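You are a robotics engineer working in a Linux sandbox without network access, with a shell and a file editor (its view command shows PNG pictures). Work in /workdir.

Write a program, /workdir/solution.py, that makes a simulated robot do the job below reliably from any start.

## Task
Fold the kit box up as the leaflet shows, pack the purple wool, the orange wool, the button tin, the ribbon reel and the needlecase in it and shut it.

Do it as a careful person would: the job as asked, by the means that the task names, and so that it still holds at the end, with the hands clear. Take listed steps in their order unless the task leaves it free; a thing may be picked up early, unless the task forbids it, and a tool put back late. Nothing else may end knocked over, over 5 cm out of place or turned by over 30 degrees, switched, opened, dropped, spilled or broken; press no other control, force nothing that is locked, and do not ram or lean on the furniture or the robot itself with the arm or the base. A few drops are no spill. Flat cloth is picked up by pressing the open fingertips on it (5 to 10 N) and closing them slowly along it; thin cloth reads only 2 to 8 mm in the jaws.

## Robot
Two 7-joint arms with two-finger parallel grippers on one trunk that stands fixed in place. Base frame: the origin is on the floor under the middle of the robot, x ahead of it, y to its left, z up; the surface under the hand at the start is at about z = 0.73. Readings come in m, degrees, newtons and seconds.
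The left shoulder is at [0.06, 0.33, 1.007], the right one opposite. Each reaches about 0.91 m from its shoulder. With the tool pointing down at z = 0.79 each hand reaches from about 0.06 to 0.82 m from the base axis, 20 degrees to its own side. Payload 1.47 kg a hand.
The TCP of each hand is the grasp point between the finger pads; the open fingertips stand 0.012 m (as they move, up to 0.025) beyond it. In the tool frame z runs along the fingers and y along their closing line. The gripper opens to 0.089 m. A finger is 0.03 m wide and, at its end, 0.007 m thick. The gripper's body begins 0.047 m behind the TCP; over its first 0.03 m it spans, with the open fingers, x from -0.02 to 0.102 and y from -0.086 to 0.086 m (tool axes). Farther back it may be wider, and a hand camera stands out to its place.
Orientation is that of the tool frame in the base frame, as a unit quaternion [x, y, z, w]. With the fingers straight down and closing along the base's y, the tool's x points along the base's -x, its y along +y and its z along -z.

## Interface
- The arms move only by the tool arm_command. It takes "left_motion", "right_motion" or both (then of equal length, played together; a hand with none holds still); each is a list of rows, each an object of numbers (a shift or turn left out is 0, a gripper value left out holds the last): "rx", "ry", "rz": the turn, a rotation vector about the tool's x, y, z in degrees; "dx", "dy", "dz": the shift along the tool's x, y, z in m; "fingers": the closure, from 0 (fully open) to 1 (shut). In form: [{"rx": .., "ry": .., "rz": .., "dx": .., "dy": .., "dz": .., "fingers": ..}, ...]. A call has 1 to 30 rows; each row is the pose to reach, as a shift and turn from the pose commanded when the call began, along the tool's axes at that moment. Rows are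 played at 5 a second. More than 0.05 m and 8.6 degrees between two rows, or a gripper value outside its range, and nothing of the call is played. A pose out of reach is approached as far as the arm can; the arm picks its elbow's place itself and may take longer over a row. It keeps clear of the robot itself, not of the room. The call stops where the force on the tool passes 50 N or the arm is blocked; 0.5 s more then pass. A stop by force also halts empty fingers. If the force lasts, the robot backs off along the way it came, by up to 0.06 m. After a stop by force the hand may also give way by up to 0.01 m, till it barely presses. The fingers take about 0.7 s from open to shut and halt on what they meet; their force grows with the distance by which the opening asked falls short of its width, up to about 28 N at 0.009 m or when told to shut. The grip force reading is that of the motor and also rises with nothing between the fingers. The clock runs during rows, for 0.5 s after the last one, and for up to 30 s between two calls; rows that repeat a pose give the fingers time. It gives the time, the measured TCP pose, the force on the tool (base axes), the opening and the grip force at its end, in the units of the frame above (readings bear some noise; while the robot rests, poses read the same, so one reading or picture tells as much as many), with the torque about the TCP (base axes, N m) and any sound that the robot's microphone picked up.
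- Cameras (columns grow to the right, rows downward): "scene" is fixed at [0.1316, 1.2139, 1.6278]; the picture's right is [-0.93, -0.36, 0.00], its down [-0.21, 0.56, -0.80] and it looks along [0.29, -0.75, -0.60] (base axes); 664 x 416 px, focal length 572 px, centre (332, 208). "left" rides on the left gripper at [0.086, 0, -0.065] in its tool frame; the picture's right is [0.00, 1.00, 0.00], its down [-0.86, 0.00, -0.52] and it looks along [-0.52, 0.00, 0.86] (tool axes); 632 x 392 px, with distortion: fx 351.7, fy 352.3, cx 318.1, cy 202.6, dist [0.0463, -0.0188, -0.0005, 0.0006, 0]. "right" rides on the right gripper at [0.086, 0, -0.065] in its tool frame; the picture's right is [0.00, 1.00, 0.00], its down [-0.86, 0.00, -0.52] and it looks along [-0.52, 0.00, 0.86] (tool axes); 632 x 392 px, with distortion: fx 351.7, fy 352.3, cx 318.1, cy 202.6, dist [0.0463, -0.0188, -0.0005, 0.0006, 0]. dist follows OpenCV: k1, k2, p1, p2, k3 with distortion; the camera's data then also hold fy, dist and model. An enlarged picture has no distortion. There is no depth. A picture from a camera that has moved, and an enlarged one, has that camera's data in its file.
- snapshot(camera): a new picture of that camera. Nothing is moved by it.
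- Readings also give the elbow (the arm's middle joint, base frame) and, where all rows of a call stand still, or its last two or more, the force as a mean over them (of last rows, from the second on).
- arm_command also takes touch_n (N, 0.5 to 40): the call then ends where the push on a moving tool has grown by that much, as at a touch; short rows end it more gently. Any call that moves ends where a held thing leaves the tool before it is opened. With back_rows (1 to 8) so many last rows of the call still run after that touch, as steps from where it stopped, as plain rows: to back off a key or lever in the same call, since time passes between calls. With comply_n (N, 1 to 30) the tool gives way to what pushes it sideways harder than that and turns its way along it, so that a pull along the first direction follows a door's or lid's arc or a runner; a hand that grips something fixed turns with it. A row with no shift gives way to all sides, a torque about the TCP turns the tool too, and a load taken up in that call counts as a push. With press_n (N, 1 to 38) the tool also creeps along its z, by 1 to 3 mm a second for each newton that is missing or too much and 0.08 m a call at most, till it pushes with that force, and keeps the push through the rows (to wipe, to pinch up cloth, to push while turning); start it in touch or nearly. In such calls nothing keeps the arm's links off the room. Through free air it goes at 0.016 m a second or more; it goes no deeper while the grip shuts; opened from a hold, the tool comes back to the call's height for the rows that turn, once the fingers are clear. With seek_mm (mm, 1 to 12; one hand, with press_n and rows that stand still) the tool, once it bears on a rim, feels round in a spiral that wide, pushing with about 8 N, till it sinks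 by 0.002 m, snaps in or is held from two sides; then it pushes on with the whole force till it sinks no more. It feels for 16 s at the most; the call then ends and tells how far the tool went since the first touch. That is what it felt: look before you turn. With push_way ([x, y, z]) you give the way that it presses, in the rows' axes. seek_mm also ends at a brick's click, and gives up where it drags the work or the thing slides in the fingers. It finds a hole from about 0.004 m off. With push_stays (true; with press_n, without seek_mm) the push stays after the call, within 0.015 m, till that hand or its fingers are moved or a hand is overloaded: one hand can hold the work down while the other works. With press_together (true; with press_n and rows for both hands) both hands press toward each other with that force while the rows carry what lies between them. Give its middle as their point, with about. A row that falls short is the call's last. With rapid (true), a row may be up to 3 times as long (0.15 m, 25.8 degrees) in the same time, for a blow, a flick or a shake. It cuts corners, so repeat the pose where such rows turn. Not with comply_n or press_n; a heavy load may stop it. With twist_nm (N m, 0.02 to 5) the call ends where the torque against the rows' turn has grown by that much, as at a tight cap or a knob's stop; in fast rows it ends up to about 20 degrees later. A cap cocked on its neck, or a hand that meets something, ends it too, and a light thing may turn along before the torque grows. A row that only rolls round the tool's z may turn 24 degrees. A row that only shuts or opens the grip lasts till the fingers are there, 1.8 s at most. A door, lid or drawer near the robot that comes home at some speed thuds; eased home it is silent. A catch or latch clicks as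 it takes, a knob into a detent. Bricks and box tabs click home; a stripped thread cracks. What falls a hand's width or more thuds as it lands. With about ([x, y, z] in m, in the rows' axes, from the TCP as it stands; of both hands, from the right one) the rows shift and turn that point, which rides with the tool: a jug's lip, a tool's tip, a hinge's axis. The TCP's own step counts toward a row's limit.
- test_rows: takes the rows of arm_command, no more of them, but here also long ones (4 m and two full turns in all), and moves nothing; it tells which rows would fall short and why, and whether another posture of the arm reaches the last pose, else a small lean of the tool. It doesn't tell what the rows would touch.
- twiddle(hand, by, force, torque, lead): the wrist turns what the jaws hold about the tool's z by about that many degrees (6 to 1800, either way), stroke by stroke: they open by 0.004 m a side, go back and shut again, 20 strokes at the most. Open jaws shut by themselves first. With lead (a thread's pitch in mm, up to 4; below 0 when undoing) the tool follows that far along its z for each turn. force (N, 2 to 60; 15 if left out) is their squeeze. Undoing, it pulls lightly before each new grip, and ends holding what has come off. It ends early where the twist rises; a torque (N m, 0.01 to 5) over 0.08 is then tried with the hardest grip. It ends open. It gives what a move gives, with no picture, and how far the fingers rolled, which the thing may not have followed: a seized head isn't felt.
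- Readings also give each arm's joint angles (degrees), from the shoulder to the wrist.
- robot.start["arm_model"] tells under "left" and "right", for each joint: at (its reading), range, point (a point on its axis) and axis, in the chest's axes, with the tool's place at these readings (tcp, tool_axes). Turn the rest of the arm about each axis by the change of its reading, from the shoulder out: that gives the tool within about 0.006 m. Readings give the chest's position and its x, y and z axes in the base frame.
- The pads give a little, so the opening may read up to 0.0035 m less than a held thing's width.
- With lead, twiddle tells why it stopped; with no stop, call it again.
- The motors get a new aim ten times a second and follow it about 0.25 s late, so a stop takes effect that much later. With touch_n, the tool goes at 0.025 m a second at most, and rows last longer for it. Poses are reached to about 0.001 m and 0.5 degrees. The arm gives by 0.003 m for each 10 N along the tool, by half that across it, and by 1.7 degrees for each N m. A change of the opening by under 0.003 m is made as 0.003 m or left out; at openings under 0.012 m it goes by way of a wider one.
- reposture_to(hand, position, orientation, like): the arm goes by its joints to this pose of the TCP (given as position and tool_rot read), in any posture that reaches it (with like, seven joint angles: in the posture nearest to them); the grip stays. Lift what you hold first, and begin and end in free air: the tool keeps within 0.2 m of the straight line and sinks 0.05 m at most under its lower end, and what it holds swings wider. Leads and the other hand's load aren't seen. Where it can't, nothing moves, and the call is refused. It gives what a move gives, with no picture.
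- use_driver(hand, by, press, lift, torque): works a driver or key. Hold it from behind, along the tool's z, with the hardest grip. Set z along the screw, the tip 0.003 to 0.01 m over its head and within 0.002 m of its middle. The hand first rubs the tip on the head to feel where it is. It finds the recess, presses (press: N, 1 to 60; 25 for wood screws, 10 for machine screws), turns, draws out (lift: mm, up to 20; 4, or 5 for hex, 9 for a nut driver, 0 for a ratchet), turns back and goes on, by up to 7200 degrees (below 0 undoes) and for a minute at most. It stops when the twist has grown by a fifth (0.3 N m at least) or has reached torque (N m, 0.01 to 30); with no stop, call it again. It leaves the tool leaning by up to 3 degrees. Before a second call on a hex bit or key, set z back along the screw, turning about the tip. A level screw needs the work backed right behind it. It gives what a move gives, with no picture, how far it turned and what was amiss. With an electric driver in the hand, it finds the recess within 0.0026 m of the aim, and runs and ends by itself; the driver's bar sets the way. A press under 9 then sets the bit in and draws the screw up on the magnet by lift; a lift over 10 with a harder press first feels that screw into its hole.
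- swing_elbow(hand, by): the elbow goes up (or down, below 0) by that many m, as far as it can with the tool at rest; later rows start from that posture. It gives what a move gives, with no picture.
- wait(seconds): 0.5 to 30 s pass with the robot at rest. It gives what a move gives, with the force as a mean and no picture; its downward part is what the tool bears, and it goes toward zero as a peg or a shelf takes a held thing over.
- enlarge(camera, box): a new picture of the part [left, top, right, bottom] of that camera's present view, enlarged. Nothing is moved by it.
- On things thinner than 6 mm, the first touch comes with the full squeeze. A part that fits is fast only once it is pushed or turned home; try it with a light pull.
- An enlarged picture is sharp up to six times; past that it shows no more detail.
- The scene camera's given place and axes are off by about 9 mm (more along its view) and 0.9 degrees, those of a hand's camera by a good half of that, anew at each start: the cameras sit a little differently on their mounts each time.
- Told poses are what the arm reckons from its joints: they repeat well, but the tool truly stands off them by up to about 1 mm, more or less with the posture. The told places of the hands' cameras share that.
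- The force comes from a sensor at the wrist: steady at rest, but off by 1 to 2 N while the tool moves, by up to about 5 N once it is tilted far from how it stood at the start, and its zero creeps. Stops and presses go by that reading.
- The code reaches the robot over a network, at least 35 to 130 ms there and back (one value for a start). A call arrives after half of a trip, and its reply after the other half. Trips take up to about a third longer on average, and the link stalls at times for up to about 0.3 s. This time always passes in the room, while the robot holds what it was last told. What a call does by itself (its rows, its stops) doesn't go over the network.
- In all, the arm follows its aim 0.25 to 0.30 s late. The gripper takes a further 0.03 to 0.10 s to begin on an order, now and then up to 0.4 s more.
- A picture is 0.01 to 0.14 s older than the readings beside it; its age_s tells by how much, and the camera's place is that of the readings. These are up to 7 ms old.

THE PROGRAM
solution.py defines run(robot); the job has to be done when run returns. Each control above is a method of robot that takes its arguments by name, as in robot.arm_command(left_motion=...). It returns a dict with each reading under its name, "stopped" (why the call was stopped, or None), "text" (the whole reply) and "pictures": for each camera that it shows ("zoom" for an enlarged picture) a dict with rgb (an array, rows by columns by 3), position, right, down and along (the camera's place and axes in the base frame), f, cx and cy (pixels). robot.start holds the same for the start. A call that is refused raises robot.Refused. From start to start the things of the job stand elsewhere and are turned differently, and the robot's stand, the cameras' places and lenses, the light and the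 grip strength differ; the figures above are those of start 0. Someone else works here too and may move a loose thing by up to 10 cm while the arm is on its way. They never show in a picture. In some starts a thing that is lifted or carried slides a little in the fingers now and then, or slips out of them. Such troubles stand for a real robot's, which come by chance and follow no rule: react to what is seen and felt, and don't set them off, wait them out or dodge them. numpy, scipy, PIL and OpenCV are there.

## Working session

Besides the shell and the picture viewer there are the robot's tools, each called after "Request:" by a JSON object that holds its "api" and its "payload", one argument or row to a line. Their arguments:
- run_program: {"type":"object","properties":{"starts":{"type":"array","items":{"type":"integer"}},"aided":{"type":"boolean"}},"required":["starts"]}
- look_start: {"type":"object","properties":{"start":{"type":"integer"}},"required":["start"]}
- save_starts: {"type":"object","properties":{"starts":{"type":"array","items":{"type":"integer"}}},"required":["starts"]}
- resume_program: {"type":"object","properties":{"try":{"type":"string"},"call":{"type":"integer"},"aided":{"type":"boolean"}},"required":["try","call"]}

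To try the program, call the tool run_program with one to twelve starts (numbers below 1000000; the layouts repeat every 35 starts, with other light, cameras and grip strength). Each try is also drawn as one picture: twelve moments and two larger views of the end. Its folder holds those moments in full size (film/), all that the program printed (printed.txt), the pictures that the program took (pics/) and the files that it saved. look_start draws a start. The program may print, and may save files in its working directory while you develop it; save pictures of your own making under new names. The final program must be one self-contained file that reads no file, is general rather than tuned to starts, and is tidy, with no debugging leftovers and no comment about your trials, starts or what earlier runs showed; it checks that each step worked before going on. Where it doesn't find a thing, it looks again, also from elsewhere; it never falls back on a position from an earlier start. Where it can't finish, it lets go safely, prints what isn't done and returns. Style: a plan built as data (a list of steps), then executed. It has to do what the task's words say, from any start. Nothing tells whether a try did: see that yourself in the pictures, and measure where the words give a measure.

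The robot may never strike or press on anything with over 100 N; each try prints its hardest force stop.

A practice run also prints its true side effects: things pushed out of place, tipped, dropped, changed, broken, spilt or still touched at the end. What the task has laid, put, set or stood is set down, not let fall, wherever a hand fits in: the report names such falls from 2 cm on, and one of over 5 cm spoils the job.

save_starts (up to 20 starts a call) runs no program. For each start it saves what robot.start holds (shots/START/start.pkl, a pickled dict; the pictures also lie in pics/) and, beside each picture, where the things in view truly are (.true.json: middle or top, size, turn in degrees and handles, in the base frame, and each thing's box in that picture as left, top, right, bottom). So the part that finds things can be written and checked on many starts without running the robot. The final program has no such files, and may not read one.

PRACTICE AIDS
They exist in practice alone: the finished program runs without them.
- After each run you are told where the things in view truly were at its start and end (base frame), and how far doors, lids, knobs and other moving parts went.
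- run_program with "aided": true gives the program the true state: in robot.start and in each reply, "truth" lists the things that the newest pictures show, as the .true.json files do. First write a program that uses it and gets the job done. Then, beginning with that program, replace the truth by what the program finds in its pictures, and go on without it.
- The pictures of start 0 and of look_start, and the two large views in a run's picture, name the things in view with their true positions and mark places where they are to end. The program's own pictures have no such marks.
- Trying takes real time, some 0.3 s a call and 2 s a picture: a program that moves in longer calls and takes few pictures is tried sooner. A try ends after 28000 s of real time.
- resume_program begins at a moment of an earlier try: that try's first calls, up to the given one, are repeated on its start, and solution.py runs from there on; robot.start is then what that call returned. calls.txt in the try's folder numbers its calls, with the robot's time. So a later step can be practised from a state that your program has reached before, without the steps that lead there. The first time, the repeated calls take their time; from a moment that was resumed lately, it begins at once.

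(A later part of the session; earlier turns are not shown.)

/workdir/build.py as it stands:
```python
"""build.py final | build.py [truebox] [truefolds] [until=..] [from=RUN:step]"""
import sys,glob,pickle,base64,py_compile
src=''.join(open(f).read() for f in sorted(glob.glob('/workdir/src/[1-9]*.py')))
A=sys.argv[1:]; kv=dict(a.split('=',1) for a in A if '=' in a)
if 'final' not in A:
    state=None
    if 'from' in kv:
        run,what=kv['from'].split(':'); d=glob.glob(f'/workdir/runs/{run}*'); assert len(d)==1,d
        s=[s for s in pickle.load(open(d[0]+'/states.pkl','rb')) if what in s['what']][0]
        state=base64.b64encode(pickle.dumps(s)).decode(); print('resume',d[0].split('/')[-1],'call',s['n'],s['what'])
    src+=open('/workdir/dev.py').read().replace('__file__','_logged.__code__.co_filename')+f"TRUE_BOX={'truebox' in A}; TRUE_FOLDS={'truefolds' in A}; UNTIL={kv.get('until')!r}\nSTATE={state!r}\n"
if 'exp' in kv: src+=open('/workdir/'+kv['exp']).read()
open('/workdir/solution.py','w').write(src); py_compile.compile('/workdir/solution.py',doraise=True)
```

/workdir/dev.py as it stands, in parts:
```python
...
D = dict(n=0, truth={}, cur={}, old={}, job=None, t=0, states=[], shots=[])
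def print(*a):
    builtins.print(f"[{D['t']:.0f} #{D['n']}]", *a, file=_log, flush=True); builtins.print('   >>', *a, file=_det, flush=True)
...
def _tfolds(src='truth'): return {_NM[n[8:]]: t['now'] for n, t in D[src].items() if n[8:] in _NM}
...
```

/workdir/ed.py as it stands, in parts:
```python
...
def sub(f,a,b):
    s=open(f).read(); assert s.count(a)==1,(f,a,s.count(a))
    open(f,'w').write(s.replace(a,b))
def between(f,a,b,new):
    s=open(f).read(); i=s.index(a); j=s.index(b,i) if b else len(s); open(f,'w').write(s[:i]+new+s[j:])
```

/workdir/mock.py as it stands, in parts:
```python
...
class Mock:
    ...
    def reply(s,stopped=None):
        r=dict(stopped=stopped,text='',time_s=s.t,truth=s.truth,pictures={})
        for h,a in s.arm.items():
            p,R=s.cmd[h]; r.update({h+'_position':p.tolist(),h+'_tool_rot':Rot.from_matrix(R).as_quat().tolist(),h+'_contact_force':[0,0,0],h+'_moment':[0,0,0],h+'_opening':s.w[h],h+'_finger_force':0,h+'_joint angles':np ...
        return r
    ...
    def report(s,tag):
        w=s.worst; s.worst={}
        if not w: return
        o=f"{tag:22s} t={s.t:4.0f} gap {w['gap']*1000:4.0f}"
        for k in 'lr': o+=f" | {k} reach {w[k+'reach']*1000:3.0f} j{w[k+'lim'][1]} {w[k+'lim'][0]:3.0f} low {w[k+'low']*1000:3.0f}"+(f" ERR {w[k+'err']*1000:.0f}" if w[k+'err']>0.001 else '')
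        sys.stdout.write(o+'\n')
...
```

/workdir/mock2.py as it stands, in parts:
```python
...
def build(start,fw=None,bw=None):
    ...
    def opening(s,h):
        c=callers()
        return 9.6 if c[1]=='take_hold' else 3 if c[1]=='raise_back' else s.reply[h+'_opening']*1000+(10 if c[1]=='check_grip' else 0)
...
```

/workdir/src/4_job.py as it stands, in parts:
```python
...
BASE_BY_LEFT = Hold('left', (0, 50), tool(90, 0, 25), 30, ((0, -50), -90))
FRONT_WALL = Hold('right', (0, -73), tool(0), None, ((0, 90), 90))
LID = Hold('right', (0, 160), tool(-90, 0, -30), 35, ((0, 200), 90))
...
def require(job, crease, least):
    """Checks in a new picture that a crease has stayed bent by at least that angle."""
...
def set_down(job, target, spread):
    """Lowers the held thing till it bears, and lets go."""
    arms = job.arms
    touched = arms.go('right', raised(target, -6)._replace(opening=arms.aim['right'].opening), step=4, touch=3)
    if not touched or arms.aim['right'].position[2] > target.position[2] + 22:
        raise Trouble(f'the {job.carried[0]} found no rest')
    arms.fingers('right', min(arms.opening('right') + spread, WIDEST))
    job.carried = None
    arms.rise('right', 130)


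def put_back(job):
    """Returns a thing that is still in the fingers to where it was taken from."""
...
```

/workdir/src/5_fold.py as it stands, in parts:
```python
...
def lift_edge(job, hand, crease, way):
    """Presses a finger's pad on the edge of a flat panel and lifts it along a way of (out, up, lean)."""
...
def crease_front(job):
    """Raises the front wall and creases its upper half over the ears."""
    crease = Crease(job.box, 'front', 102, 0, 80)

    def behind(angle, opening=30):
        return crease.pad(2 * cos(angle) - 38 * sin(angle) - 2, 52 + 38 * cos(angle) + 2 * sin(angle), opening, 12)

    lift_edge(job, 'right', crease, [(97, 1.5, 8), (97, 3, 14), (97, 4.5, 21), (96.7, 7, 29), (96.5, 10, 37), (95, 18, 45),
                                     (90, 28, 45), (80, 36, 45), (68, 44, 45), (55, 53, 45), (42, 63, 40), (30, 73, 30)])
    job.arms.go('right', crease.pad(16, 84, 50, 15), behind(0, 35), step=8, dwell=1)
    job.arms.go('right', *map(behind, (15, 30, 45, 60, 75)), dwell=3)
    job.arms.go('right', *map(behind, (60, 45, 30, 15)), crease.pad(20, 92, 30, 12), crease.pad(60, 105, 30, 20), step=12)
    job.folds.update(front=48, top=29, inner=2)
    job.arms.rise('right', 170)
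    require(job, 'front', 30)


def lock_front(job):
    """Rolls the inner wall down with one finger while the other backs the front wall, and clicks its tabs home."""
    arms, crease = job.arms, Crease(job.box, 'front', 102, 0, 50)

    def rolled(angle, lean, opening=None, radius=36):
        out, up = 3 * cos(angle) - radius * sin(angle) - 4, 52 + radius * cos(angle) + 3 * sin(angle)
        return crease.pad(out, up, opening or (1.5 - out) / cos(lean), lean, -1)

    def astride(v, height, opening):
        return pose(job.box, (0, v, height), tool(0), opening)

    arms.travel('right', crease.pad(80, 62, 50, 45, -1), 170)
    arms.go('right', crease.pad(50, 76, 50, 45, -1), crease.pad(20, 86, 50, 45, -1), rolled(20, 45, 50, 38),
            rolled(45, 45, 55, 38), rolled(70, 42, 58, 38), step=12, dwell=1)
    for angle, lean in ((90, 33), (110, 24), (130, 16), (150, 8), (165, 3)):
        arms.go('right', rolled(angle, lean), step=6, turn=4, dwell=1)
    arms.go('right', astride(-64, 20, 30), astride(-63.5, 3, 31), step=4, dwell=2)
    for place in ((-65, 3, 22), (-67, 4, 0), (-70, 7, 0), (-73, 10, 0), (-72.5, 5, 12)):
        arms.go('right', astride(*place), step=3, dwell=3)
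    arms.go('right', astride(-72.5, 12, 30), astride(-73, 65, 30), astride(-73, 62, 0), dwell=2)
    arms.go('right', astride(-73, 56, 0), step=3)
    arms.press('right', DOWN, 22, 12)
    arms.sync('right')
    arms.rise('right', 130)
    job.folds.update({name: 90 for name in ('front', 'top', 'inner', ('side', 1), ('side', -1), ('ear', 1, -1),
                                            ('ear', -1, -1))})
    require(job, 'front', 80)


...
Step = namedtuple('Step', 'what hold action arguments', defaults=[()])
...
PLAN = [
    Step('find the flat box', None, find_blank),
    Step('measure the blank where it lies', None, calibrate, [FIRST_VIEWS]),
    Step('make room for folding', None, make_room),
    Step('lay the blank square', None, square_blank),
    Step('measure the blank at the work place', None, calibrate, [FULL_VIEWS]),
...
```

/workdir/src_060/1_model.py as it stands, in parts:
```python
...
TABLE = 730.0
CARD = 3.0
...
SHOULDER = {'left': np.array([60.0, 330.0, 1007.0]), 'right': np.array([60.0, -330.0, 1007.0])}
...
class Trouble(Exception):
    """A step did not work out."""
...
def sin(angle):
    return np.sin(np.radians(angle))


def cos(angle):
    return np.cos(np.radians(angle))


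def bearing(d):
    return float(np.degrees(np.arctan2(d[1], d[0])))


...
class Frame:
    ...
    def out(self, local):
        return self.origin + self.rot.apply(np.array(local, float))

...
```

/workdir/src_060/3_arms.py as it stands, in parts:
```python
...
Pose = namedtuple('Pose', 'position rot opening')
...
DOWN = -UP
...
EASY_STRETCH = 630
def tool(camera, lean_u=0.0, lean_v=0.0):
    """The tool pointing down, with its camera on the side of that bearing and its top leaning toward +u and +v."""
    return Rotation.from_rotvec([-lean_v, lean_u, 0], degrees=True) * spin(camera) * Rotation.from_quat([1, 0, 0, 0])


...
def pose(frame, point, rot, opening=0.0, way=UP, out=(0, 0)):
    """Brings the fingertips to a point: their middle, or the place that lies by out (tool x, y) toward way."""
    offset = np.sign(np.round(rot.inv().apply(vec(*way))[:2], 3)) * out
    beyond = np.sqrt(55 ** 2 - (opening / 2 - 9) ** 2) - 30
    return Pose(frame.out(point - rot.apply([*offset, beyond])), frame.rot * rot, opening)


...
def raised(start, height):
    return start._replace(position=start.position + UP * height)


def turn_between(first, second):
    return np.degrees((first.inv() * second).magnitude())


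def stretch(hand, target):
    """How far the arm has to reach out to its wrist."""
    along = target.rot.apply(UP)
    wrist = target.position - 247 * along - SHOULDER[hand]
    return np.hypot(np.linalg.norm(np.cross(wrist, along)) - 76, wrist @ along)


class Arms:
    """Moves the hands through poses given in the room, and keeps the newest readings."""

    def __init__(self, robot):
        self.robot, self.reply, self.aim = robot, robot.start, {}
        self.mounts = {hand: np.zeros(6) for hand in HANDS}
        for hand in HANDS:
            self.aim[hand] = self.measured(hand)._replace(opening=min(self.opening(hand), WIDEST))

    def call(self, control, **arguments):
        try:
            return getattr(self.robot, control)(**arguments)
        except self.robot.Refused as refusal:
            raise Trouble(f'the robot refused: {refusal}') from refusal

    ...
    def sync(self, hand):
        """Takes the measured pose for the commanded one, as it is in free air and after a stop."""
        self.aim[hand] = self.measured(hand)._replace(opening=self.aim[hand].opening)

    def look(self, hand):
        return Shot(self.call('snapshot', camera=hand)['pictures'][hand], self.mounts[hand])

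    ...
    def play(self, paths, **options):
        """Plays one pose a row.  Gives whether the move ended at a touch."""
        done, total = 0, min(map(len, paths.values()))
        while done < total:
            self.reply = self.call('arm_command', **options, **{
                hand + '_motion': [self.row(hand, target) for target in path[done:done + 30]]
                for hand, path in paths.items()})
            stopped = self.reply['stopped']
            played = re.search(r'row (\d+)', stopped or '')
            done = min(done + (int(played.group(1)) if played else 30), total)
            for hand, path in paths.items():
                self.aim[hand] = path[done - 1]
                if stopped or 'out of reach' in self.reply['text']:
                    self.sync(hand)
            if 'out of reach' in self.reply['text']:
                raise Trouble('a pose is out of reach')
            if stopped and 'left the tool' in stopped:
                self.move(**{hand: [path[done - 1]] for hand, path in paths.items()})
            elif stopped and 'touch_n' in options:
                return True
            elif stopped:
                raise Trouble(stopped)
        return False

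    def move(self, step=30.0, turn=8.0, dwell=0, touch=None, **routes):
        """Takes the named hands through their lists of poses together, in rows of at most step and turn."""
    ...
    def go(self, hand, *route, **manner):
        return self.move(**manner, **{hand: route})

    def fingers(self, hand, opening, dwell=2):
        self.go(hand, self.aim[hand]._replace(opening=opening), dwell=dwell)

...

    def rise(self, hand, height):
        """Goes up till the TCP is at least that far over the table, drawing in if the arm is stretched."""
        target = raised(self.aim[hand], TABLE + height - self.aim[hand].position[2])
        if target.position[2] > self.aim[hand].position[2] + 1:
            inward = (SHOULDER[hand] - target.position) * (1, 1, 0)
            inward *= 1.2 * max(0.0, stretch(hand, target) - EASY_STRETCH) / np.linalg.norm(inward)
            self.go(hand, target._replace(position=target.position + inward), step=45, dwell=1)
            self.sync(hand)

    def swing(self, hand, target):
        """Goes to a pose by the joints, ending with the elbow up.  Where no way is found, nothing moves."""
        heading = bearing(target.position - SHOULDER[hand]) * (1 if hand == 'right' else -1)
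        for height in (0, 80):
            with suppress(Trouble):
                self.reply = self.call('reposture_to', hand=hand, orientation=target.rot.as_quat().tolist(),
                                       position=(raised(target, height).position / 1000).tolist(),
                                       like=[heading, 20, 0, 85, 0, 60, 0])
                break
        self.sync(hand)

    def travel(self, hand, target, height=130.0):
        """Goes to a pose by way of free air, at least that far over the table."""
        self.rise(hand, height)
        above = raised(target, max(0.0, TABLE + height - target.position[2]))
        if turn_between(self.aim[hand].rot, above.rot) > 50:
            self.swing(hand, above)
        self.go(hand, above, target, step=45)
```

View /workdir/start0/pics/000_scene.png

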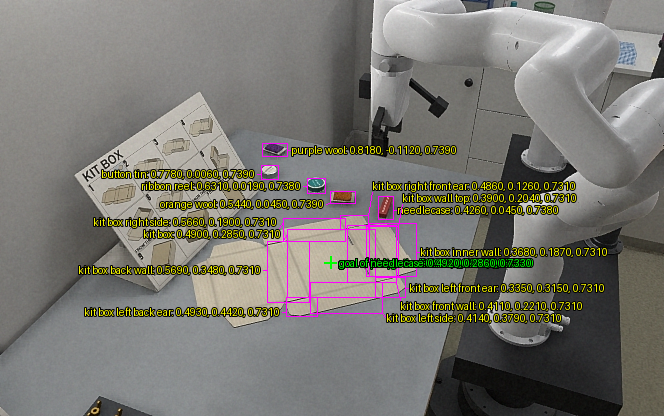

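View /workdir/runs/004_start6/pics/003_zoom.png

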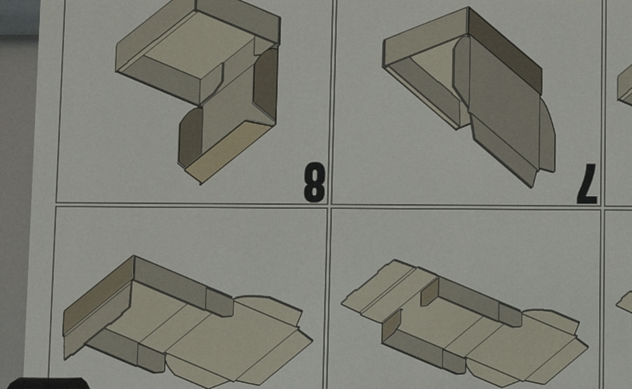

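View /workdir/runs/004_start6/pics/002_left.png

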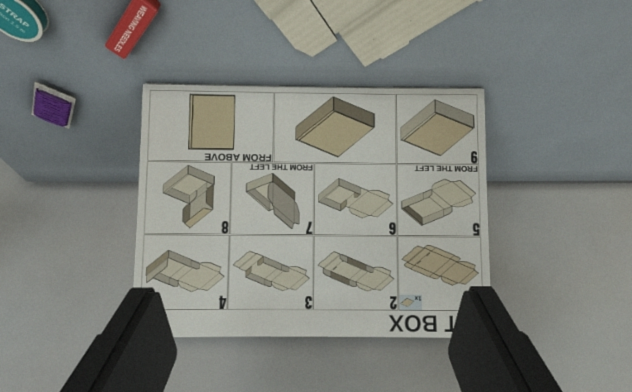

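```bash
cd /workdir && cat ed.py && python3 - <<'E'
from ed import *
between(A,"    def rise(self","        self.go(hand, above, target, step=45)",'''    def rise(self, hand, height):
        """Goes up till the TCP is at least that far over the table."""
        if self.aim[hand].position[2] < TABLE + height - 1:
            self.go(hand, aloft(hand, self.aim[hand], height), step=45, dwell=1)
            self.sync(hand)

    def swing(self, hand, target, height):
        """Goes high over a pose by the joints, ending with the elbow up.  Where no way is found, it only rises."""
        heading = bearing(target.position - SHOULDER[hand]) * (1 if hand == 'right' else -1)
        self.rise(hand, height)
        for end in (aloft(hand, target, height), aloft(hand, target, height + 80)):
            with suppress(Trouble):
                self.reply = self.call('reposture_to', hand=hand, position=(end.position / 1000).tolist(),
                                       orientation=end.rot.as_quat().tolist(), like=[heading, 20, 0, 85, 0, 60, 0])
                break
        self.sync(hand)

    def travel(self, hand, target, height=130.0):
        """Goes to a pose by way of free air, at least that far over the table."""
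        if turn_between(self.aim[hand].rot, target.rot) > 50:
            self.swing(hand, target, max(height, 230.0))
        self.rise(hand, height)
''')
sub(A,'''class Arms:''','''def aloft(hand, start, height):
    """The pose raised to at least that height over the table, and drawn in if the arm would be stretched there."""
    target = raised(start, max(0.0, TABLE + height - start.position[2]))
    inward = (SHOULDER[hand] - target.position) * (1, 1, 0)
    inward *= 1.2 * max(0.0, stretch(hand, target) - EASY_STRETCH) / np.linalg.norm(inward)
    return target._replace(position=target.position + inward)


class Arms:''')
E
tail -12 src/3_arms.py; grep -n "heard" -r runs/067_start26/*.txt | head -3; cat mock2.py
```

```text
V,A,J,F='src/2_vision.py','src/3_arms.py','src/4_job.py','src/5_fold.py'
def sub(f,a,b):
    s=open(f).read(); assert s.count(a)==1,(f,a,s.count(a))
    open(f,'w').write(s.replace(a,b))
def between(f,a,b,new):
    s=open(f).read(); i=s.index(a); j=s.index(b,i) if b else len(s); open(f,'w').write(s[:i]+new+s[j:])
            with suppress(Trouble):
                self.reply = self.call('reposture_to', hand=hand, position=(end.position / 1000).tolist(),
                                       orientation=end.rot.as_quat().tolist(), like=[heading, 20, 0, 85, 0, 60, 0])
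                break
        self.sync(hand)

    def travel(self, hand, target, height=130.0):
        """Goes to a pose by way of free air, at least that far over the table."""
        if turn_between(self.aim[hand].rot, target.rot) > 50:
            self.swing(hand, target, max(height, 230.0))
        self.rise(hand, height)
        self.go(hand, above, target, step=45)
runs/067_start26/detail.txt:37:#184 340.2 press:496<lock_front:1050 L(0 2 30) R(-6 -6 19) w0.0 top=92 inn=87 heard: click, click
"""kinematic dry run of src/*: mock2.py start [step substring ...]; FW=x,y,yaw BW=x,y,yaw override the work places"""
import sys,os,glob,inspect,numpy as np
import mock as M
from lay import truth as truth0
def build(start,fw=None,bw=None):
    src=''.join(open(f).read() for f in sorted(glob.glob('/workdir/src/[1-5]*.py')))
    import re
    if fw: src=re.sub(r'WORK = Frame\(.*\)',f'WORK = Frame({fw})',src)
    if bw: src=re.sub(r'BACK_WORK = Frame\(.*\)',f'BACK_WORK = Frame({bw})',src)
    G={}; exec(compile(src,'sol','exec'),G); Frame=G['Frame']; T=truth0(start)
    fr=lambda t: Frame(*np.array(t['centre'][:2])*1000,t['yaw'])
    W={'box':fr(T['kit box']),**{n:fr(T[n]) for n in G['THINGS']}}; edge=min(W[n].origin[1] for n in G['THINGS'])-90
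    callers=lambda: [f.function for f in inspect.stack(0)[1:8]]
    A=G['Arms']; A.look=lambda s,h: None; A.force=lambda s,h: np.array([0,0,50.])
    def opening(s,h):
        c=callers()
        return 9.6 if c[1]=='take_hold' else 3 if c[1]=='raise_back' else s.reply[h+'_opening']*1000+(10 if c[1]=='check_grip' else 0)
    A.opening=opening
    go=A.go
    def go2(s,h,*r,**k):
        x=go(s,h,*r,**k); return True if callers()[1] in('set_down','lift_edge') else x
    A.go=go2
    G['recognise']=lambda job,shot: True
    G['likeliest_fold']=lambda shot,box,folds,name: folds[name]
    def fit(shots,frame,folds,*a,**k):
        if 'square_blank' in callers() and J[0].box is G['WORK']: W['box']=G['WORK']
        return W['box'],folds,1000,1000
    G['fit']=fit; G['search']=lambda *a: None
    def find_thing(shot,name,middle,half,floor=0):
        return None if floor else J[0].things.get(name,W[name])
    G['find_thing']=find_thing
    G['bare_table']=lambda shot,spots,r: (spots[:,1]>edge+r)&(spots[:,0]>190+r)&np.all([np.linalg.norm(spots-J[0].things.get(n,W[n]).origin,axis=1)>r+25 for n in G['THINGS']],0)
    m=M.Mock([]); J=[G['Job'](m)]
    return G,m,J[0],W
def dry(start,only=(),fw=None,bw=None,rep=None):
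    G,m,job,W=build(start,fw,bw)
    for step in G['PLAN']:
        skip=only and not any(o in step.what for o in only)
        if skip:
            m.check=lambda e: None
            if step.action.__name__ in('make_room','pack','calibrate','square_blank'):
                if step.action.__name__=='square_blank': job.box=W['box']=G['WORK']
                if step.action.__name__=='make_room': job.things={n:W[n] for n in G['THINGS']}
                continue
        else: m.__dict__.pop('check',None)
        try:
            G['take_hold'](job,step.hold); step.action(job,*step.arguments)
        except G['Trouble'] as t: print('TROUBLE',step.what,t)
        if not skip: (rep or (lambda m,s,job: m.report(s.what[:22])))(m,step,job)
        if only and not any(o in s.what for s in G['PLAN'][G['PLAN'].index(step)+1:] for o in only): break
    return job
if __name__=='__main__':
    dry(int(sys.argv[1]),sys.argv[2:],os.environ.get('FW'),os.environ.get('BW'))
```

```bash
cd /workdir && python3 - <<'E'
from ed import *
sub(A,"        self.go(hand, above, target, step=45)","        self.go(hand, raised(target, max(0.0, TABLE + height - target.position[2])), target, step=45)")
E
grep -h "heard" runs/06[36]_*/detail.txt | cut -c1-170; cat mock.py
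```

```text
#153 284.9 press:496<lock_front:1041 L(-1 0 29) R(-5 -6 19) w0.0 top=88 inn=91 fro=91 heard: click, click
#225 398.1 press:496<lock_front:1041 L(0 0 30) R(-6 -6 19) w0.0 top=89 inn=90 fro=91 heard: click, click
#190 373.7 press:496<lock_front:1041 L(0 -0 30) R(-8 -7 19) w0.0 top=89 inn=90 heard: click, click
#181 329.9 press:496<lock_front:1041 L(-0 -0 30) R(-7 -6 19) w0.0 top=91 inn=88 heard: click, click
#202 385.8 press:496<lock_front:1045 L(-0 -0 30) R(-7 -6 19) w0.0 top=91 inn=88 heard: click, click
#241 440.7 press:496<lock_front:1045 L(-0 1 29) R(-6 -7 19) w0.0 top=90 inn=89 heard: click, click
#216 411.5 press:496<lock_front:1045 L(1 -0 29) R(-6 -5 19) w0.0 top=90 inn=89 fro=91 heard: click, click
#206 381.4 press:496<lock_front:1045 L(-0 1 29) R(-5 -6 18) w0.0 top=92 inn=88 heard: click, click
#229 426.9 press:496<lock_front:1045 L(-0 -0 30) R(-6 -6 19) w0.0 top=89 inn=90 fro=91 heard: click, click
"""kinematic stand-in for the robot: reach, joint limits, clearance between the arms"""
import pickle,sys,numpy as np,runpy,os
from scipy.spatial.transform import Rotation as Rot
from scipy.spatial import cKDTree
S=pickle.load(open('/workdir/shots/8/start.pkl','rb'))
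CH=np.array([0,0,1.007])
def rod(a,t):
    K=np.array([[0,-a[2],a[1]],[a[2],0,-a[0]],[-a[1],a[0],0]]); return np.eye(3)+np.sin(t)*K+(1-np.cos(t))*K@K
class Arm:
    def __init__(s,h):
        m=S['arm_model'][h]; s.q0=np.radians(m['at']); s.lim=np.radians(m['range']); s.P=np.array(m['point'])+CH; s.A=np.array(m['axis']); s.A/=np.linalg.norm(s.A,axis=1)[:,None]
        s.t=np.array(m['tcp'])+CH; s.R=Rot.from_matrix(np.array(m['tool_axes']).T).as_matrix(); s.q=s.q0.copy()
    def fk(s,q):
        R=np.eye(3); t=np.zeros(3); P=[];A=[]
        for i in range(7):
            P.append(R@s.P[i]+t); A.append(R@s.A[i]); r=rod(s.A[i],q[i]-s.q0[i]); t=t+R@(s.P[i]-r@s.P[i]); R=R@r
        return R@s.t+t,R@s.R,np.array(P),np.array(A)
    def ik(s,p,R,q=None,n=40):
        q=(s.q if q is None else q).copy()
        for k in range(n):
            t,M,P,A=s.fk(q); e=np.r_[p-t,0.3*Rot.from_matrix(R@M.T).as_rotvec()]
            if np.linalg.norm(e)<1e-4 and k>1: break
            J=np.vstack([np.cross(A,t-P).T,0.3*A.T]); Ji=J.T@np.linalg.inv(J@J.T+2e-5*np.eye(6))
            d=Ji@e+(np.eye(7)-Ji@J)@(np.array([0,0,-0.1*q[2],0,-0.03*q[4],0,0]))*(k<3)
            d*=min(1,0.3/np.abs(d).max()); q=np.clip(q+d,s.lim[:,0],s.lim[:,1])
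        return q,np.linalg.norm(e)
def tipz(w): y=w/2+0.026003-0.035; return 0.012+np.sqrt(0.055**2-y*y)-0.042039
def box(x0,x1,y0,y1,z0,z1,d=12):
    g=lambda a,b: np.linspace(a,b,max(2,int(abs(b-a)/d)+1))
    return np.stack(np.meshgrid(g(x0,x1),g(y0,y1),g(z0,z1)),-1).reshape(-1,3)/1000
def shape(w):
    t=tipz(w)*1000; w=w*1000; out=[]
    for sg in (1,-1):
        for dz in (0,12,24,36,48): out.append(box(-15,15,sg*w/2,sg*(w/2+7+0.42*dz),t-dz,t-dz))
    k=max(52,w/2+42)
    out+=[box(-20,20,-k,k,-77,-40),box(20,102,-45,45,-95,-47),box(-38,38,-52,52,-160,-77)]
    return np.vstack(out)
class Mock:
    class Refused(Exception): pass
    def __init__(s,truth):
        s.arm={h:Arm(h) for h in('left','right')}; s.cmd={h:a.fk(a.q)[:2] for h,a in s.arm.items()}; s.w={h:0.0885 for h in s.arm}; s.t=0; s.truth=truth; s.n=0
        s.start=dict(s.reply(),pictures=S['pictures'],arm_model=S['arm_model']); s.worst={}
    def reply(s,stopped=None):
        r=dict(stopped=stopped,text='',time_s=s.t,truth=s.truth,pictures={})
        for h,a in s.arm.items():
            p,R=s.cmd[h]; r.update({h+'_position':p.tolist(),h+'_tool_rot':Rot.from_matrix(R).as_quat().tolist(),h+'_contact_force':[0,0,0],h+'_moment':[0,0,0],h+'_opening':s.w[h],h+'_finger_force':0,h+'_joint angles':np.degrees(a.q).tolist()})
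        return r
    def body(s,h):
        a=s.arm[h]; t,M,P,A=a.fk(a.q); pts=shape(s.w[h])@M.T+t; rad=np.zeros(len(pts))
        for u,v,r in ((t-0.18*M[:,2],t-0.26*M[:,2],0.045),(t-0.25*M[:,2],P[5],0.05),(P[5],P[3],0.05),(P[3],P[0],0.06)):
            l=np.linspace(u,v,10); pts=np.vstack([pts,l]); rad=np.r_[rad,[r]*10]
        return pts,rad
    def check(s,err):
        (a,ra),(b,rb)=s.body('left'),s.body('right')
        d=np.linalg.norm(a[:,None]-b[None],axis=2)-ra[:,None]-rb[None]
        w=s.worst; w['gap']=min(w.get('gap',9),d.min())
        for h,pts,rad in (('left',a,ra),('right',b,rb)):
            ar=s.arm[h]; P=ar.fk(ar.q)[2]; m=np.degrees(np.minimum(ar.q-ar.lim[:,0],ar.lim[:,1]-ar.q)); k=h[0]
            w[k+'reach']=max(w.get(k+'reach',0),np.linalg.norm(P[5]-P[0])); w[k+'err']=max(w.get(k+'err',0),err.get(h,0))
            if m.min()<w.get(k+'lim',(999,))[0]: w[k+'lim']=(m.min(),int(m.argmin())+1)
            w[k+'low']=min(w.get(k+'low',9),(pts[:,2]-rad)[len(pts)-len(shape(0)[150:])-40:].min()-0.73)
    def report(s,tag):
        w=s.worst; s.worst={}
        if not w: return
        o=f"{tag:22s} t={s.t:4.0f} gap {w['gap']*1000:4.0f}"
        for k in 'lr': o+=f" | {k} reach {w[k+'reach']*1000:3.0f} j{w[k+'lim'][1]} {w[k+'lim'][0]:3.0f} low {w[k+'low']*1000:3.0f}"+(f" ERR {w[k+'err']*1000:.0f}" if w[k+'err']>0.001 else '')
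        sys.stdout.write(o+'\n')
    def arm_command(s,left_motion=None,right_motion=None,**kw):
        M={h:m for h,m in(('left',left_motion),('right',right_motion)) if m}; c0=dict(s.cmd); n=len(list(M.values())[0]); stop=None; assert n<=30
        for i in range(n):
            err={}
            for h,m in M.items():
                r=m[i]; p0,R0=c0[h]; p=p0+R0@[r.get(k,0) for k in('dx','dy','dz')]; R=R0@Rot.from_rotvec([r.get(k,0) for k in('rx','ry','rz')],degrees=True).as_matrix()
                if 'fingers' in r: s.w[h]=max(0,0.0889*(1-r['fingers'])-0.0004)
                if 'touch_n' in kw:
                    low=(shape(s.w[h])@R.T+p)[:,2].min()
                    if low<0.730: p=p+[0,0,0.730-low]; stop='touch'
                s.cmd[h]=(p,R); a=s.arm[h]; a.q,err[h]=a.ik(p,R)
            s.t+=0.2
            if i%2 or i==n-1 or stop: s.check(err)
            if stop: break
        s.t+=0.6; return s.reply(stop)
    def reposture_to(s,hand,position,orientation,like=None):
        a=s.arm[hand]; p=np.array(position); R=Rot.from_quat(orientation).as_matrix(); best=None
        for j7 in (-150,-50,50,150):
            q=a.q0.copy(); q[6]=np.radians(j7); q[0]=a.A[0][2]*np.arctan2(p[1]-a.P[0][1],p[0]-a.P[0][0]); q[[2,4]]=0; q,e=a.ik(p,R,q,100)
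            c=e*1e3+abs(q[2])+abs(q[4])
            if best is None or c<best[2]: best=(q,e,c)
        a.q=best[0]; s.cmd[hand]=(p,R); s.t+=3; s.check({hand:best[1]}); return s.reply()
    def wait(s,seconds): s.t+=seconds; return s.reply()
    def snapshot(s,camera): return dict(s.reply(),pictures={camera:S['pictures'][camera]})
    def enlarge(s,camera,box): return dict(s.reply(),pictures={'zoom':S['pictures'][camera]})
if __name__=='__main__':
    x,y,yaw=map(float,sys.argv[1:4]); tags=sys.argv[4:]
    os.makedirs('/tmp/mock',exist_ok=True); os.chdir('/tmp/mock')
    m=Mock([dict(name='kit box',centre=[x,y,0.731],yaw=yaw,tilt=0)])
    G=runpy.run_path('/workdir/solution.py')
    def say(self,tag,B=None):
        if any(tag.startswith(t) for t in tags) or not tags: m.report(tag)
    G['Rig'].say=say
    G['run'](m); m.report('end')
```

```bash
cd /workdir && python3 - <<'E'
from ed import *
sub(A,"        self.robot, self.reply, self.aim = robot, robot.start, {}","        self.robot, self.reply, self.aim, self.clicks = robot, robot.start, {}, 0")
sub(A,"            stopped = self.reply['stopped']\n","            stopped = self.reply['stopped']\n            self.clicks += ''.join(re.findall('heard.*', self.reply['text'])).count('click')\n")
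sub(F,"""    arms.rise('right', 130)
    job.folds.update({name: 90""","""    arms.rise('right', 130)
    if arms.clicks < 2:
        raise Trouble('the tabs have not clicked home')
    job.folds.update({name: 90""")
sub(F,"""    require(job, 'front', 80)
""","")
sub(F,"""    lift_edge(job, 'right', crease, [(97, 1.5, 8), (97, 3, 14), (97, 4.5, 21), (96.7, 7, 29), (96.5, 10, 37), (95, 18, 45),
                                     (90, 28, 45), (80, 36, 45), (68, 44, 45), (55, 53, 45), (42, 63, 40), (30, 73, 30)])""","""    lift_edge(job, 'right', crease, [
        (97, 1.5, 8), (97, 3, 14), (97, 4.5, 21), (96.7, 7, 29), (96.5, 10, 37), (95, 18, 45), (90, 28, 45),
        (80, 36, 45), (68, 44, 45), (55, 53, 45), (42, 63, 40), (30, 73, 30)])""")
E
rm -rf src_067; cp -r src src_067; grep -h -A14 ">>.*raise the back\|== raise the back" runs/066_start26/detail.txt | head -5;  grep -v ">>" runs/066_start26/detail.txt | grep "raise_back\|shut\|lift_edge.*fold_wing\|bend_over.*fold_wing\|fold_flap" | cut -c1-150
```

```text
   >> == raise the back wall (cpu 31)
#279 526.6 press:496<unpin:607 R(2 3 12) w0.0 KIT[472 166 2 y-4 t0]
#280 528.8 rise:504<take_hold:622 w0.0
#281 530.8 travel:524<take_hold:625 w88.8
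#282 531.8 rise:504<travel:520 w0.0
#248 464.8 lift_edge:959<fold_wing:1055 w79.2 R(0 -2 34) STOP row 4 (left hand): the force on the tool changed by as much as w
#249 465.9 lift_edge:964<fold_wing:1055 L(2 0 3) w80.0 R(0 -2 33)
#251 471.5 lift_edge:971<fold_wing:1055 L(8 0 4) w81.2 R(0 -2 34) w+=61
#252 474.5 bend_over:977<fold_wing:1056 L(2 -1 8) w80.8 R(0 -2 33) w+=172
#253 476.9 bend_over:980<fold_wing:1056 w79.2 R(0 -2 34) w+=90
#258 484.2 lift_edge:959<fold_wing:1055 w80.4 R(-2 -4 36) STOP row 4 (left hand): the force on the tool changed by as much as w
#259 485.4 lift_edge:964<fold_wing:1055 L(-4 -1 7) w82.0 R(-2 -4 36)
#261 491.0 lift_edge:971<fold_wing:1055 L(-14 -1 14) w84.8 R(0 -2 34) w-=58
#262 494.0 bend_over:977<fold_wing:1056 L(-4 -1 12) w82.8 R(0 -2 35) w-=172
#263 496.4 bend_over:980<fold_wing:1056 w80.0 R(0 -3 35) w-=90
#269 505.7 lift_edge:959<fold_flap:1062 w80.0 R(-0 -3 35) STOP row 4 (left hand): the force on the tool changed by as much as w
#270 506.9 lift_edge:964<fold_flap:1062 L(-0 2 3) w80.4 R(-0 -3 35)
#272 512.5 lift_edge:971<fold_flap:1062 L(-1 9 7) w82.4 R(-0 -3 35) fla=58
#273 515.5 bend_over:977<fold_flap:1063 L(-1 2 6) w31.6 R(-0 -3 35) fla=105
#274 517.9 bend_over:980<fold_flap:1063 w30.4 R(-0 -3 35) fla=56
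#289 544.7 travel:524<raise_back:1076 L(-0 2 1) w36.4 R(-2 -1 25)
#290 547.1 raise_back:1077 L(-0 2 1) w36.4 R(-2 -1 25)
#291 548.7 raise_back:1078 L(-1 2 1) w2.8 R(-2 -1 25)
#292 555.3 raise_back:1081 L(-1 4 -3) w2.8 R(-1 -1 25) e-+=90 bac=90 lid=4
#293 557.5 raise_back:1082 L(1 2 1) w2.8 R(-1 -1 25) e-+=87 lid=1 bac=49
#294 560.1 raise_back:1083 w30.0 R(-1 -1 24) bac=40
#434 789.0 travel:524<shut:1113 L(-0 2 1) w0.0
#436 791.9 pin:598<shut:1114 L(-0 2 1) w0.0
#438 800.5 shut:1115 L(-0 3 2) w0.0 R(-1 -2 17) lid=47 bac=90
#439 801.9 shut:1117 L(0 2 2) w86.0 R(-1 -2 18) lid=57 e++=90
#440 803.7 shut:1118 L(-1 1 3) w80.4 R(-1 -2 17) lid=60
#442 807.6 shut:1120 L(-0 2 2) w0.0 e-+=90
#443 809.2 shut:1121 L(-1 1 2) w80.4 w0.0 lid=65 NEE[55 -19 11 y86 t0]
#444 813.4 shut:1122 L(-0 6 0) R(-1 -5 2) w0.0 fla=114 lid=72 bac=85 KIT[472 166 1 y-4 t0] BUT[23 43 12 y-25 t0] NEE[55 -18 11 y86 t0]
#445 817.2 shut:1124 L(-1 5 2) w81.2 R(-0 -5 1) w0.0 fla=102 lid=82 ORA[9 -28 12 y-94 t0] RIB[-44 37 11 y34 t0]
#446 819.6 shut:1126 L(-0 0 2) w0.0 fla=92 KIT[472 164 1 y-4 t0] PUR[-49 -28 12 y86 t0] ORA[8 -30 12 y-94 t0] BUT[22 42 12 y-25 t0] RIB[-44 37 11 y34 
#447 824.0 shut:1127 L(-1 -0 1) w80.4 lid=94 bac=88 fla=86
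#448 826.0 shut:1128 w86.0
#449 827.2 rise:504<shut:1129 w86.0
#451 830.4 travel:524<shut:1130 w88.8
```

```bash
cd /workdir && cat > x.py <<'E'

def tipped(box, start, pivot, angle):
    """A pose turned about a line along u through the pivot (v, z), so that what lies behind the pivot rises."""
    turn, centre = Rotation.from_rotvec(box.rot.apply((angle, 0, 0)), degrees=True), box.out((0, *pivot))
    return Pose(centre + turn.apply(start.position - centre), turn * start.rot, start.opening)

def raise_back2(job):
    arms, box, level = job.arms, job.box, job.arms.aim['right']
    def on_tray(tilt): return tipped(box, raised(level, 0), (-79, 0), tilt)
    def on_lid(tilt, angle, opening=0, v=250):
        flat = pose(box, (0, v, CARD / 2), tool(0, 0, 90), opening)
        return tipped(box, tipped(box, flat, (76.5, CARD / 2), angle), (-79, 0), tilt)
    arms.travel('left', on_lid(35, -3, 70, 345), 230)
    arms.go('right', *map(on_tray, range(5, 36, 5)), dwell=2)
    arms.look('left')
    arms.go('left', on_lid(35, -3, 70), dwell=1)
    arms.go('left', on_lid(35, -3), dwell=2)
    print('grip', arms.opening('left'))
    arms.move(left=[on_lid(t, 35 - t) for t in range(35, -1, -5)], right=[on_tray(t) for t in range(35, -1, -5)], dwell=1)
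    arms.go('left', *(on_lid(0, a) for a in range(40, 96, 5)), dwell=2)
    arms.go('left', *(on_lid(0, a) for a in range(90, 34, -5)), dwell=1)
    arms.go('left', on_lid(0, 35, 70), dwell=2)
    arms.go('left', on_lid(0, 35, 70, 345), dwell=1)
    job.folds['back'] = 35
    require(job, 'back', 15)
    def on_top(angle, out=125):
        return pose(box, (0, 76.5 + out * cos(angle) - 3 * sin(angle), 3 + out * sin(angle)), tool(90, 0, 25), 0, DOWN, (15, 6))
    arms.travel('left', on_top(50, 150), 200)
    arms.go('left', *(on_top(a, 150) for a in range(45, -1, -5)), dwell=2)
    arms.call('wait', seconds=3)
    arms.fingers('right', 30)
    arms.rise('right', 160)
    arms.call('wait', seconds=2)
    arms.look('right')
    print({k: D['truth']['kit box'][k] for k in ('centre', 'yaw', 'tilt')}, _tfolds())
    raise SystemExit
_i = [s.what for s in PLAN].index('fold the right wing')
PLAN[_i] = Step('fold the right wing', FRONT_WALL, raise_back2)
E
cat > /tmp/m.py <<'E'
import sys; sys.path.insert(0,'/workdir')
import mock2, numpy as np
G,m,job,W=mock2.build(26)
G['D']={'truth':{'kit box':dict(centre=0,yaw=0,tilt=0)}}; G['_tfolds']=lambda:0
exec(open('/workdir/x.py').read(),G)
job.box=W['box']=G['WORK']; job.things={n:W[n] for n in G['THINGS']}; job.folds={'front':90}
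G['take_hold'](job,G['FRONT_WALL']); m.report('hold')
A=G['Arms']; play=A.play
import inspect
def p2(s,*a,**k):
    r=play(s,*a,**k); f=[f for f in inspect.stack(0) if f.filename=='<string>' or f.function.endswith('2') and f.function!='p2' and f.function!='go2']; m.report(str(f[0].lineno if f else '')); return r
A.play=p2
try: G['raise_back2'](job)
except SystemExit: pass
E
python3 /tmp/m.py; python3 build.py from=066_start26:"right wing" exp=x.py
```

```text
hold                   t=  11 gap   93 | l reach 409 j4  56 low 217 | r reach 555 j7  38 low  86
13                     t=  15 gap  277 | l reach 529 j6  72 low 217 | r reach 518 j2  81 low  86
14                     t=  17 gap  316 | l reach 529 j6  73 low 217 | r reach 481 j4  59 low  44
16                     t=  19 gap  278 | l reach 498 j4  71 low 179 | r reach 423 j4  59 low  44
17                     t=  20 gap  279 | l reach 473 j4  71 low 181 | r reach 423 j4  59 low  44
grip 0
19                     t=  23 gap  236 | l reach 475 j4  70 low 105 | r reach 518 j4  61 low  52
20                     t=  26 gap   21 | l reach 446 j4  52 low 142 | r reach 518 j2  81 low  86
21                     t=  29 gap   73 | l reach 476 j4  52 low 105 | r reach 518 j2  81 low  86
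22                     t=  31 gap  216 | l reach 474 j4  71 low 102 | r reach 518 j2  81 low  86
23                     t=  33 gap  254 | l reach 524 j4  78 low 129 | r reach 518 j2  81 low  86
25                     t=  34 gap  297 | l reach 535 j6  76 low 217 | r reach 518 j2  81 low  86
25                     t=  38 gap  129 | l reach 409 j4  56 low 217 | r reach 518 j2  81 low  86
28                     t=  40 gap  157 | l reach 412 j4  53 low 146 | r reach 518 j2  81 low  86
29                     t=  43 gap  183 | l reach 405 j4  53 low  31 | r reach 518 j2  81 low  86
31                     t=  47 gap  227 | l reach 405 j4  55 low  31 | r reach 518 j2  81 low  86
32                     t=  48 gap  236 | l reach 405 j4  55 low  31 | r reach 534 j4  86 low 162
{'centre': 0, 'yaw': 0, 'tilt': 0} 0
resume 066_start26 call 237 fold the right wing
```

Request:
{"api": "resume_program", "payload": {
  "try": "066_start26",
  "call": 237,
  "aided": true
}}

```text
start 26: the program ran to its end; ended at 490 s after 22 calls; force stops 0; side effects: kit box lid is still touched; picture: runs/068_start26/film.png
truly, at the start (base frame, m): kit box middle [0.583, 0.168, 0.731], turned 15.0 degrees; purple wool middle [0.57, -0.182, 0.739], turned -170.0 degrees; kit box inside top [0.583, 0.17, 0.733], turned 15.0 degrees; orange wool middle [0.484, -0.071, 0.739], turned -67.0 degrees; button tin middle [0.798, -0.015, 0.739], turned 92.0 degrees; ribbon reel middle [0.706, -0.042, 0.738], turned 151.0 degrees; needlecase middle [0.801, -0.105, 0.738], turned -151.0 degrees; kit box left back ear middle [0.44, 0.233, 0.731], turned to 0.0 degrees (shut 90.0, open 0.0); kit box back wall middle [0.556, 0.266, 0.731], turned to -0.0 degrees (shut 90.0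, open 0.0); kit box left side middle [0.466, 0.136, 0.731], turned to 0.0 degrees (shut 90.0, open 0.0); kit box left lid wing middle [0.423, 0.332, 0.731], turned to 0.0 degrees (shut 90.0, open 0.0); kit box lid middle [0.531, 0.359, 0.731], turned to 0.0 degrees (shut 90.0, open 0.0); kit box left front ear middle [0.493, 0.037, 0.731], turned to -0.0 degrees (shut 90.0, open 0.0); kit box right back ear middle [0.673, 0.297, 0.731], turned to 0.0 degrees (shut 90.0, open 0.0); kit box front wall middle [0.61, 0.071, 0.731], turned to -0.0 degrees (shut 90.0, open 0.0); kit box lid flap middle [0.507, 0.447, 0.731], turned to 0.0 degrees (shut 90.0, open 0.0)
truly, at the end (base frame, m): kit box middle [0.474, 0.168, 0.733], turned -4.0 degrees; purple wool middle [0.57, -0.182, 0.739], turned -170.0 degrees; kit box inside top [0.474, 0.169, 0.735], turned -4.0 degrees; orange wool middle [0.428, -0.108, 0.739], turned -67.0 degrees; button tin middle [0.798, -0.015, 0.739], turned 92.0 degrees; ribbon reel middle [0.706, -0.042, 0.738], turned 151.0 degrees; needlecase middle [0.801, -0.105, 0.738], turned -151.0 degrees; kit box lid middle [0.488, 0.364, 0.732], turned to -1.5 degrees (shut 90.0, open 0.0); kit box lid flap middle [0.494, 0.456, 0.732], turned to 0.7 degrees (shut 90.0, open 0.0); kit box wall top middle [0.469, 0.095, 0.784], turned to 89.5 degrees (shut 90.0, open 0.0); kit box left lid wing middle [0.377, 0.375, 0.732], turned to 0.1 degrees (shut 90.0, open 0.0); kit box right lid wing middle [0.598, 0.36, 0.732], turned to 0.0 degrees (shut 90.0, open 0.0); kit box back wall middle [0.481, 0.269, 0.732], turned to 2.4 degrees (shut 90.0, open 0.0); kit box inner wall middle [0.469, 0.099, 0.76], turned to 89.7 degrees (shut 90.0, open 0.0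); kit box front wall middle [0.468, 0.091, 0.759], turned to 89.4 degrees (shut 90.0, open 0.0); kit box right front ear middle [0.536, 0.09, 0.759], turned to 89.6 degrees (shut 90.0, open 0.0)
truly, parts that move: kit box left back ear turns from 90 (shut) to 0 (open) degrees: 0 at the start, -40 to 150.9 on the way, 85.2 at the end; kit box back wall turns from 90 (shut) to 0 (open) degrees: -0 at the start, -0 to 2.4 on the way, 2.4 at the end; kit box left side turns from 90 (shut) to 0 (open) degrees: 0 at the start, 0 to 90 on the way, 90 at the end; kit box left lid wing turns from 90 (shut) to 0 (open) degrees: 0 at the start, 0 to 0.1 on the way, 0.1 at the end; kit box lid turns from 90 (shut) to 0 (open) degrees: 0 at the start, -2.7 to 10.2 on the way, -1.5 at the end; kit box left front ear turns from 90 (shut) to 0 (open) degrees: -0 at the start, -0 to 92.3 on the way, 89.6 at the end; kit box right back ear turns from 90 (shut) to 0 (open) degrees: 0 at the start, -42.1 to 151.4 on the way, 85.6 at the end; kit box front wall turns from 90 (shut) to 0 (open) degrees: -0 at the start, -0.1 to 90.6 on the way, 89.4 at the end
```

```bash
cd /workdir && r=$(ls -d runs/068*); cat $r/log.txt; grep -v ">>" $r/detail.txt | cut -c1-200; ls $r/film $r/pics
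```

```text
[448 #237] == fold the right wing (cpu 1)
[457 #243] grip 2.8
[475 #252]   box 473 168 -3.9 True err(-0.5 0.3 0.1) 705/865 err(-0.6 0.3 0.1) 735/895
[475 #252]   fold back 33.0 true -0.0
[490 #259] {'centre': [0.474, 0.168, 0.733], 'yaw': -4.0, 'tilt': 1} {('ear', -1, 1): 85.2, 'back': 2.4, ('side', -1): 90.0, ('wing', -1): 0.1, 'lid': -1.5, ('ear', -1, -1): 89.6, ('ear', 1, 1): 85.6, 'front': 89.4, 'flap': 0.7, 'inner': 89.7, 'top': 89.5, ('wing', 1): 0.0, ('side', 1): 90.0, ('ear', 1, -1): 89.6}
[490 #259] end e-+=85 bac=2 s-=90 w-=0 lid=-2 e--=90 e++=86 fro=89 fla=1 inn=90 top=90 w+=0 s+=90 e+-=90
#238 450.5 swing:519<travel:527 L(-0 2 1) top=92 fro=90 inn=89 e+-=90 e--=90 s+=90 s-=90 e++=86 e-+=85 KIT[473 168 2 y-4 t0] PUR[570 -182 9 y-170 t0] ORA[428 -108 9 y-67 t0] BUT[798 -15 9 y92 t0] RIB[
#239 451.5 travel:529<raise_back2:1329 L(-0 2 1) w70.0
#240 453.9 raise_back2:1330 L(-0 2 1) R(0 -1 -1) w9.6 KIT[473 153 45 y-4 t35]
#241 453.9 look:446<raise_back2:1331
#242 455.6 raise_back2:1332 L(-0 3 1) w70.0
#243 457.2 raise_back2:1333 w2.8 R(0 1 -1)
#244 459.6 raise_back2:1335 L(0 3 -0) w2.8 R(0 -1 2) w10.0 lid=10 KIT[474 167 4 y-4 t2]
#245 463.0 raise_back2:1336 L(-1 1 -0) w3.2 R(1 -1 0) lid=6 KIT[474 167 2 y-4 t0]
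#246 466.2 raise_back2:1337 w3.2 R(0 2 -0) lid=0
#247 467.7 raise_back2:1338 L(-0 2 1) w70.8
#248 469.3 raise_back2:1339 L(-0 2 1) w70.8
#249 470.5 rise:510<swing:516 L(-0 2 1) w70.8
#250 473.6 swing:519<travel:527
#251 474.6 travel:529<look_at_box:584 w88.8
#252 474.6 look:446<look_at_box:585
#253 477.9 travel:529<raise_back2:1344 L(0 1 1) w0.0
#254 480.9 raise_back2:1345 L(0 1 2) w0.0 lid=-3
#255 484.4 raise_back2:1346 L(0 1 2)
#256 485.8 fingers:500<raise_back2:1347 L(0 1 2) w30.4 top=90
#257 487.2 rise:510<raise_back2:1348 L(-0 1 2) w30.4 bac=2
#258 489.7 raise_back2:1349 L(-1 1 2)
#259 489.7 look:446<raise_back2:1350
runs/068_start26/film:
00_277s.png
01_293s.png
02_310s.png
03_327s.png
04_345s.png
05_364s.png
06_385s.png
07_406s.png
08_429s.png
09_454s.png
10_478s.png
11_490s.png

runs/068_start26/pics:
280_left.json
280_left.png
285_left.json
285_left.png
296_left.json
296_left.png
304_right.json
304_right.png
```

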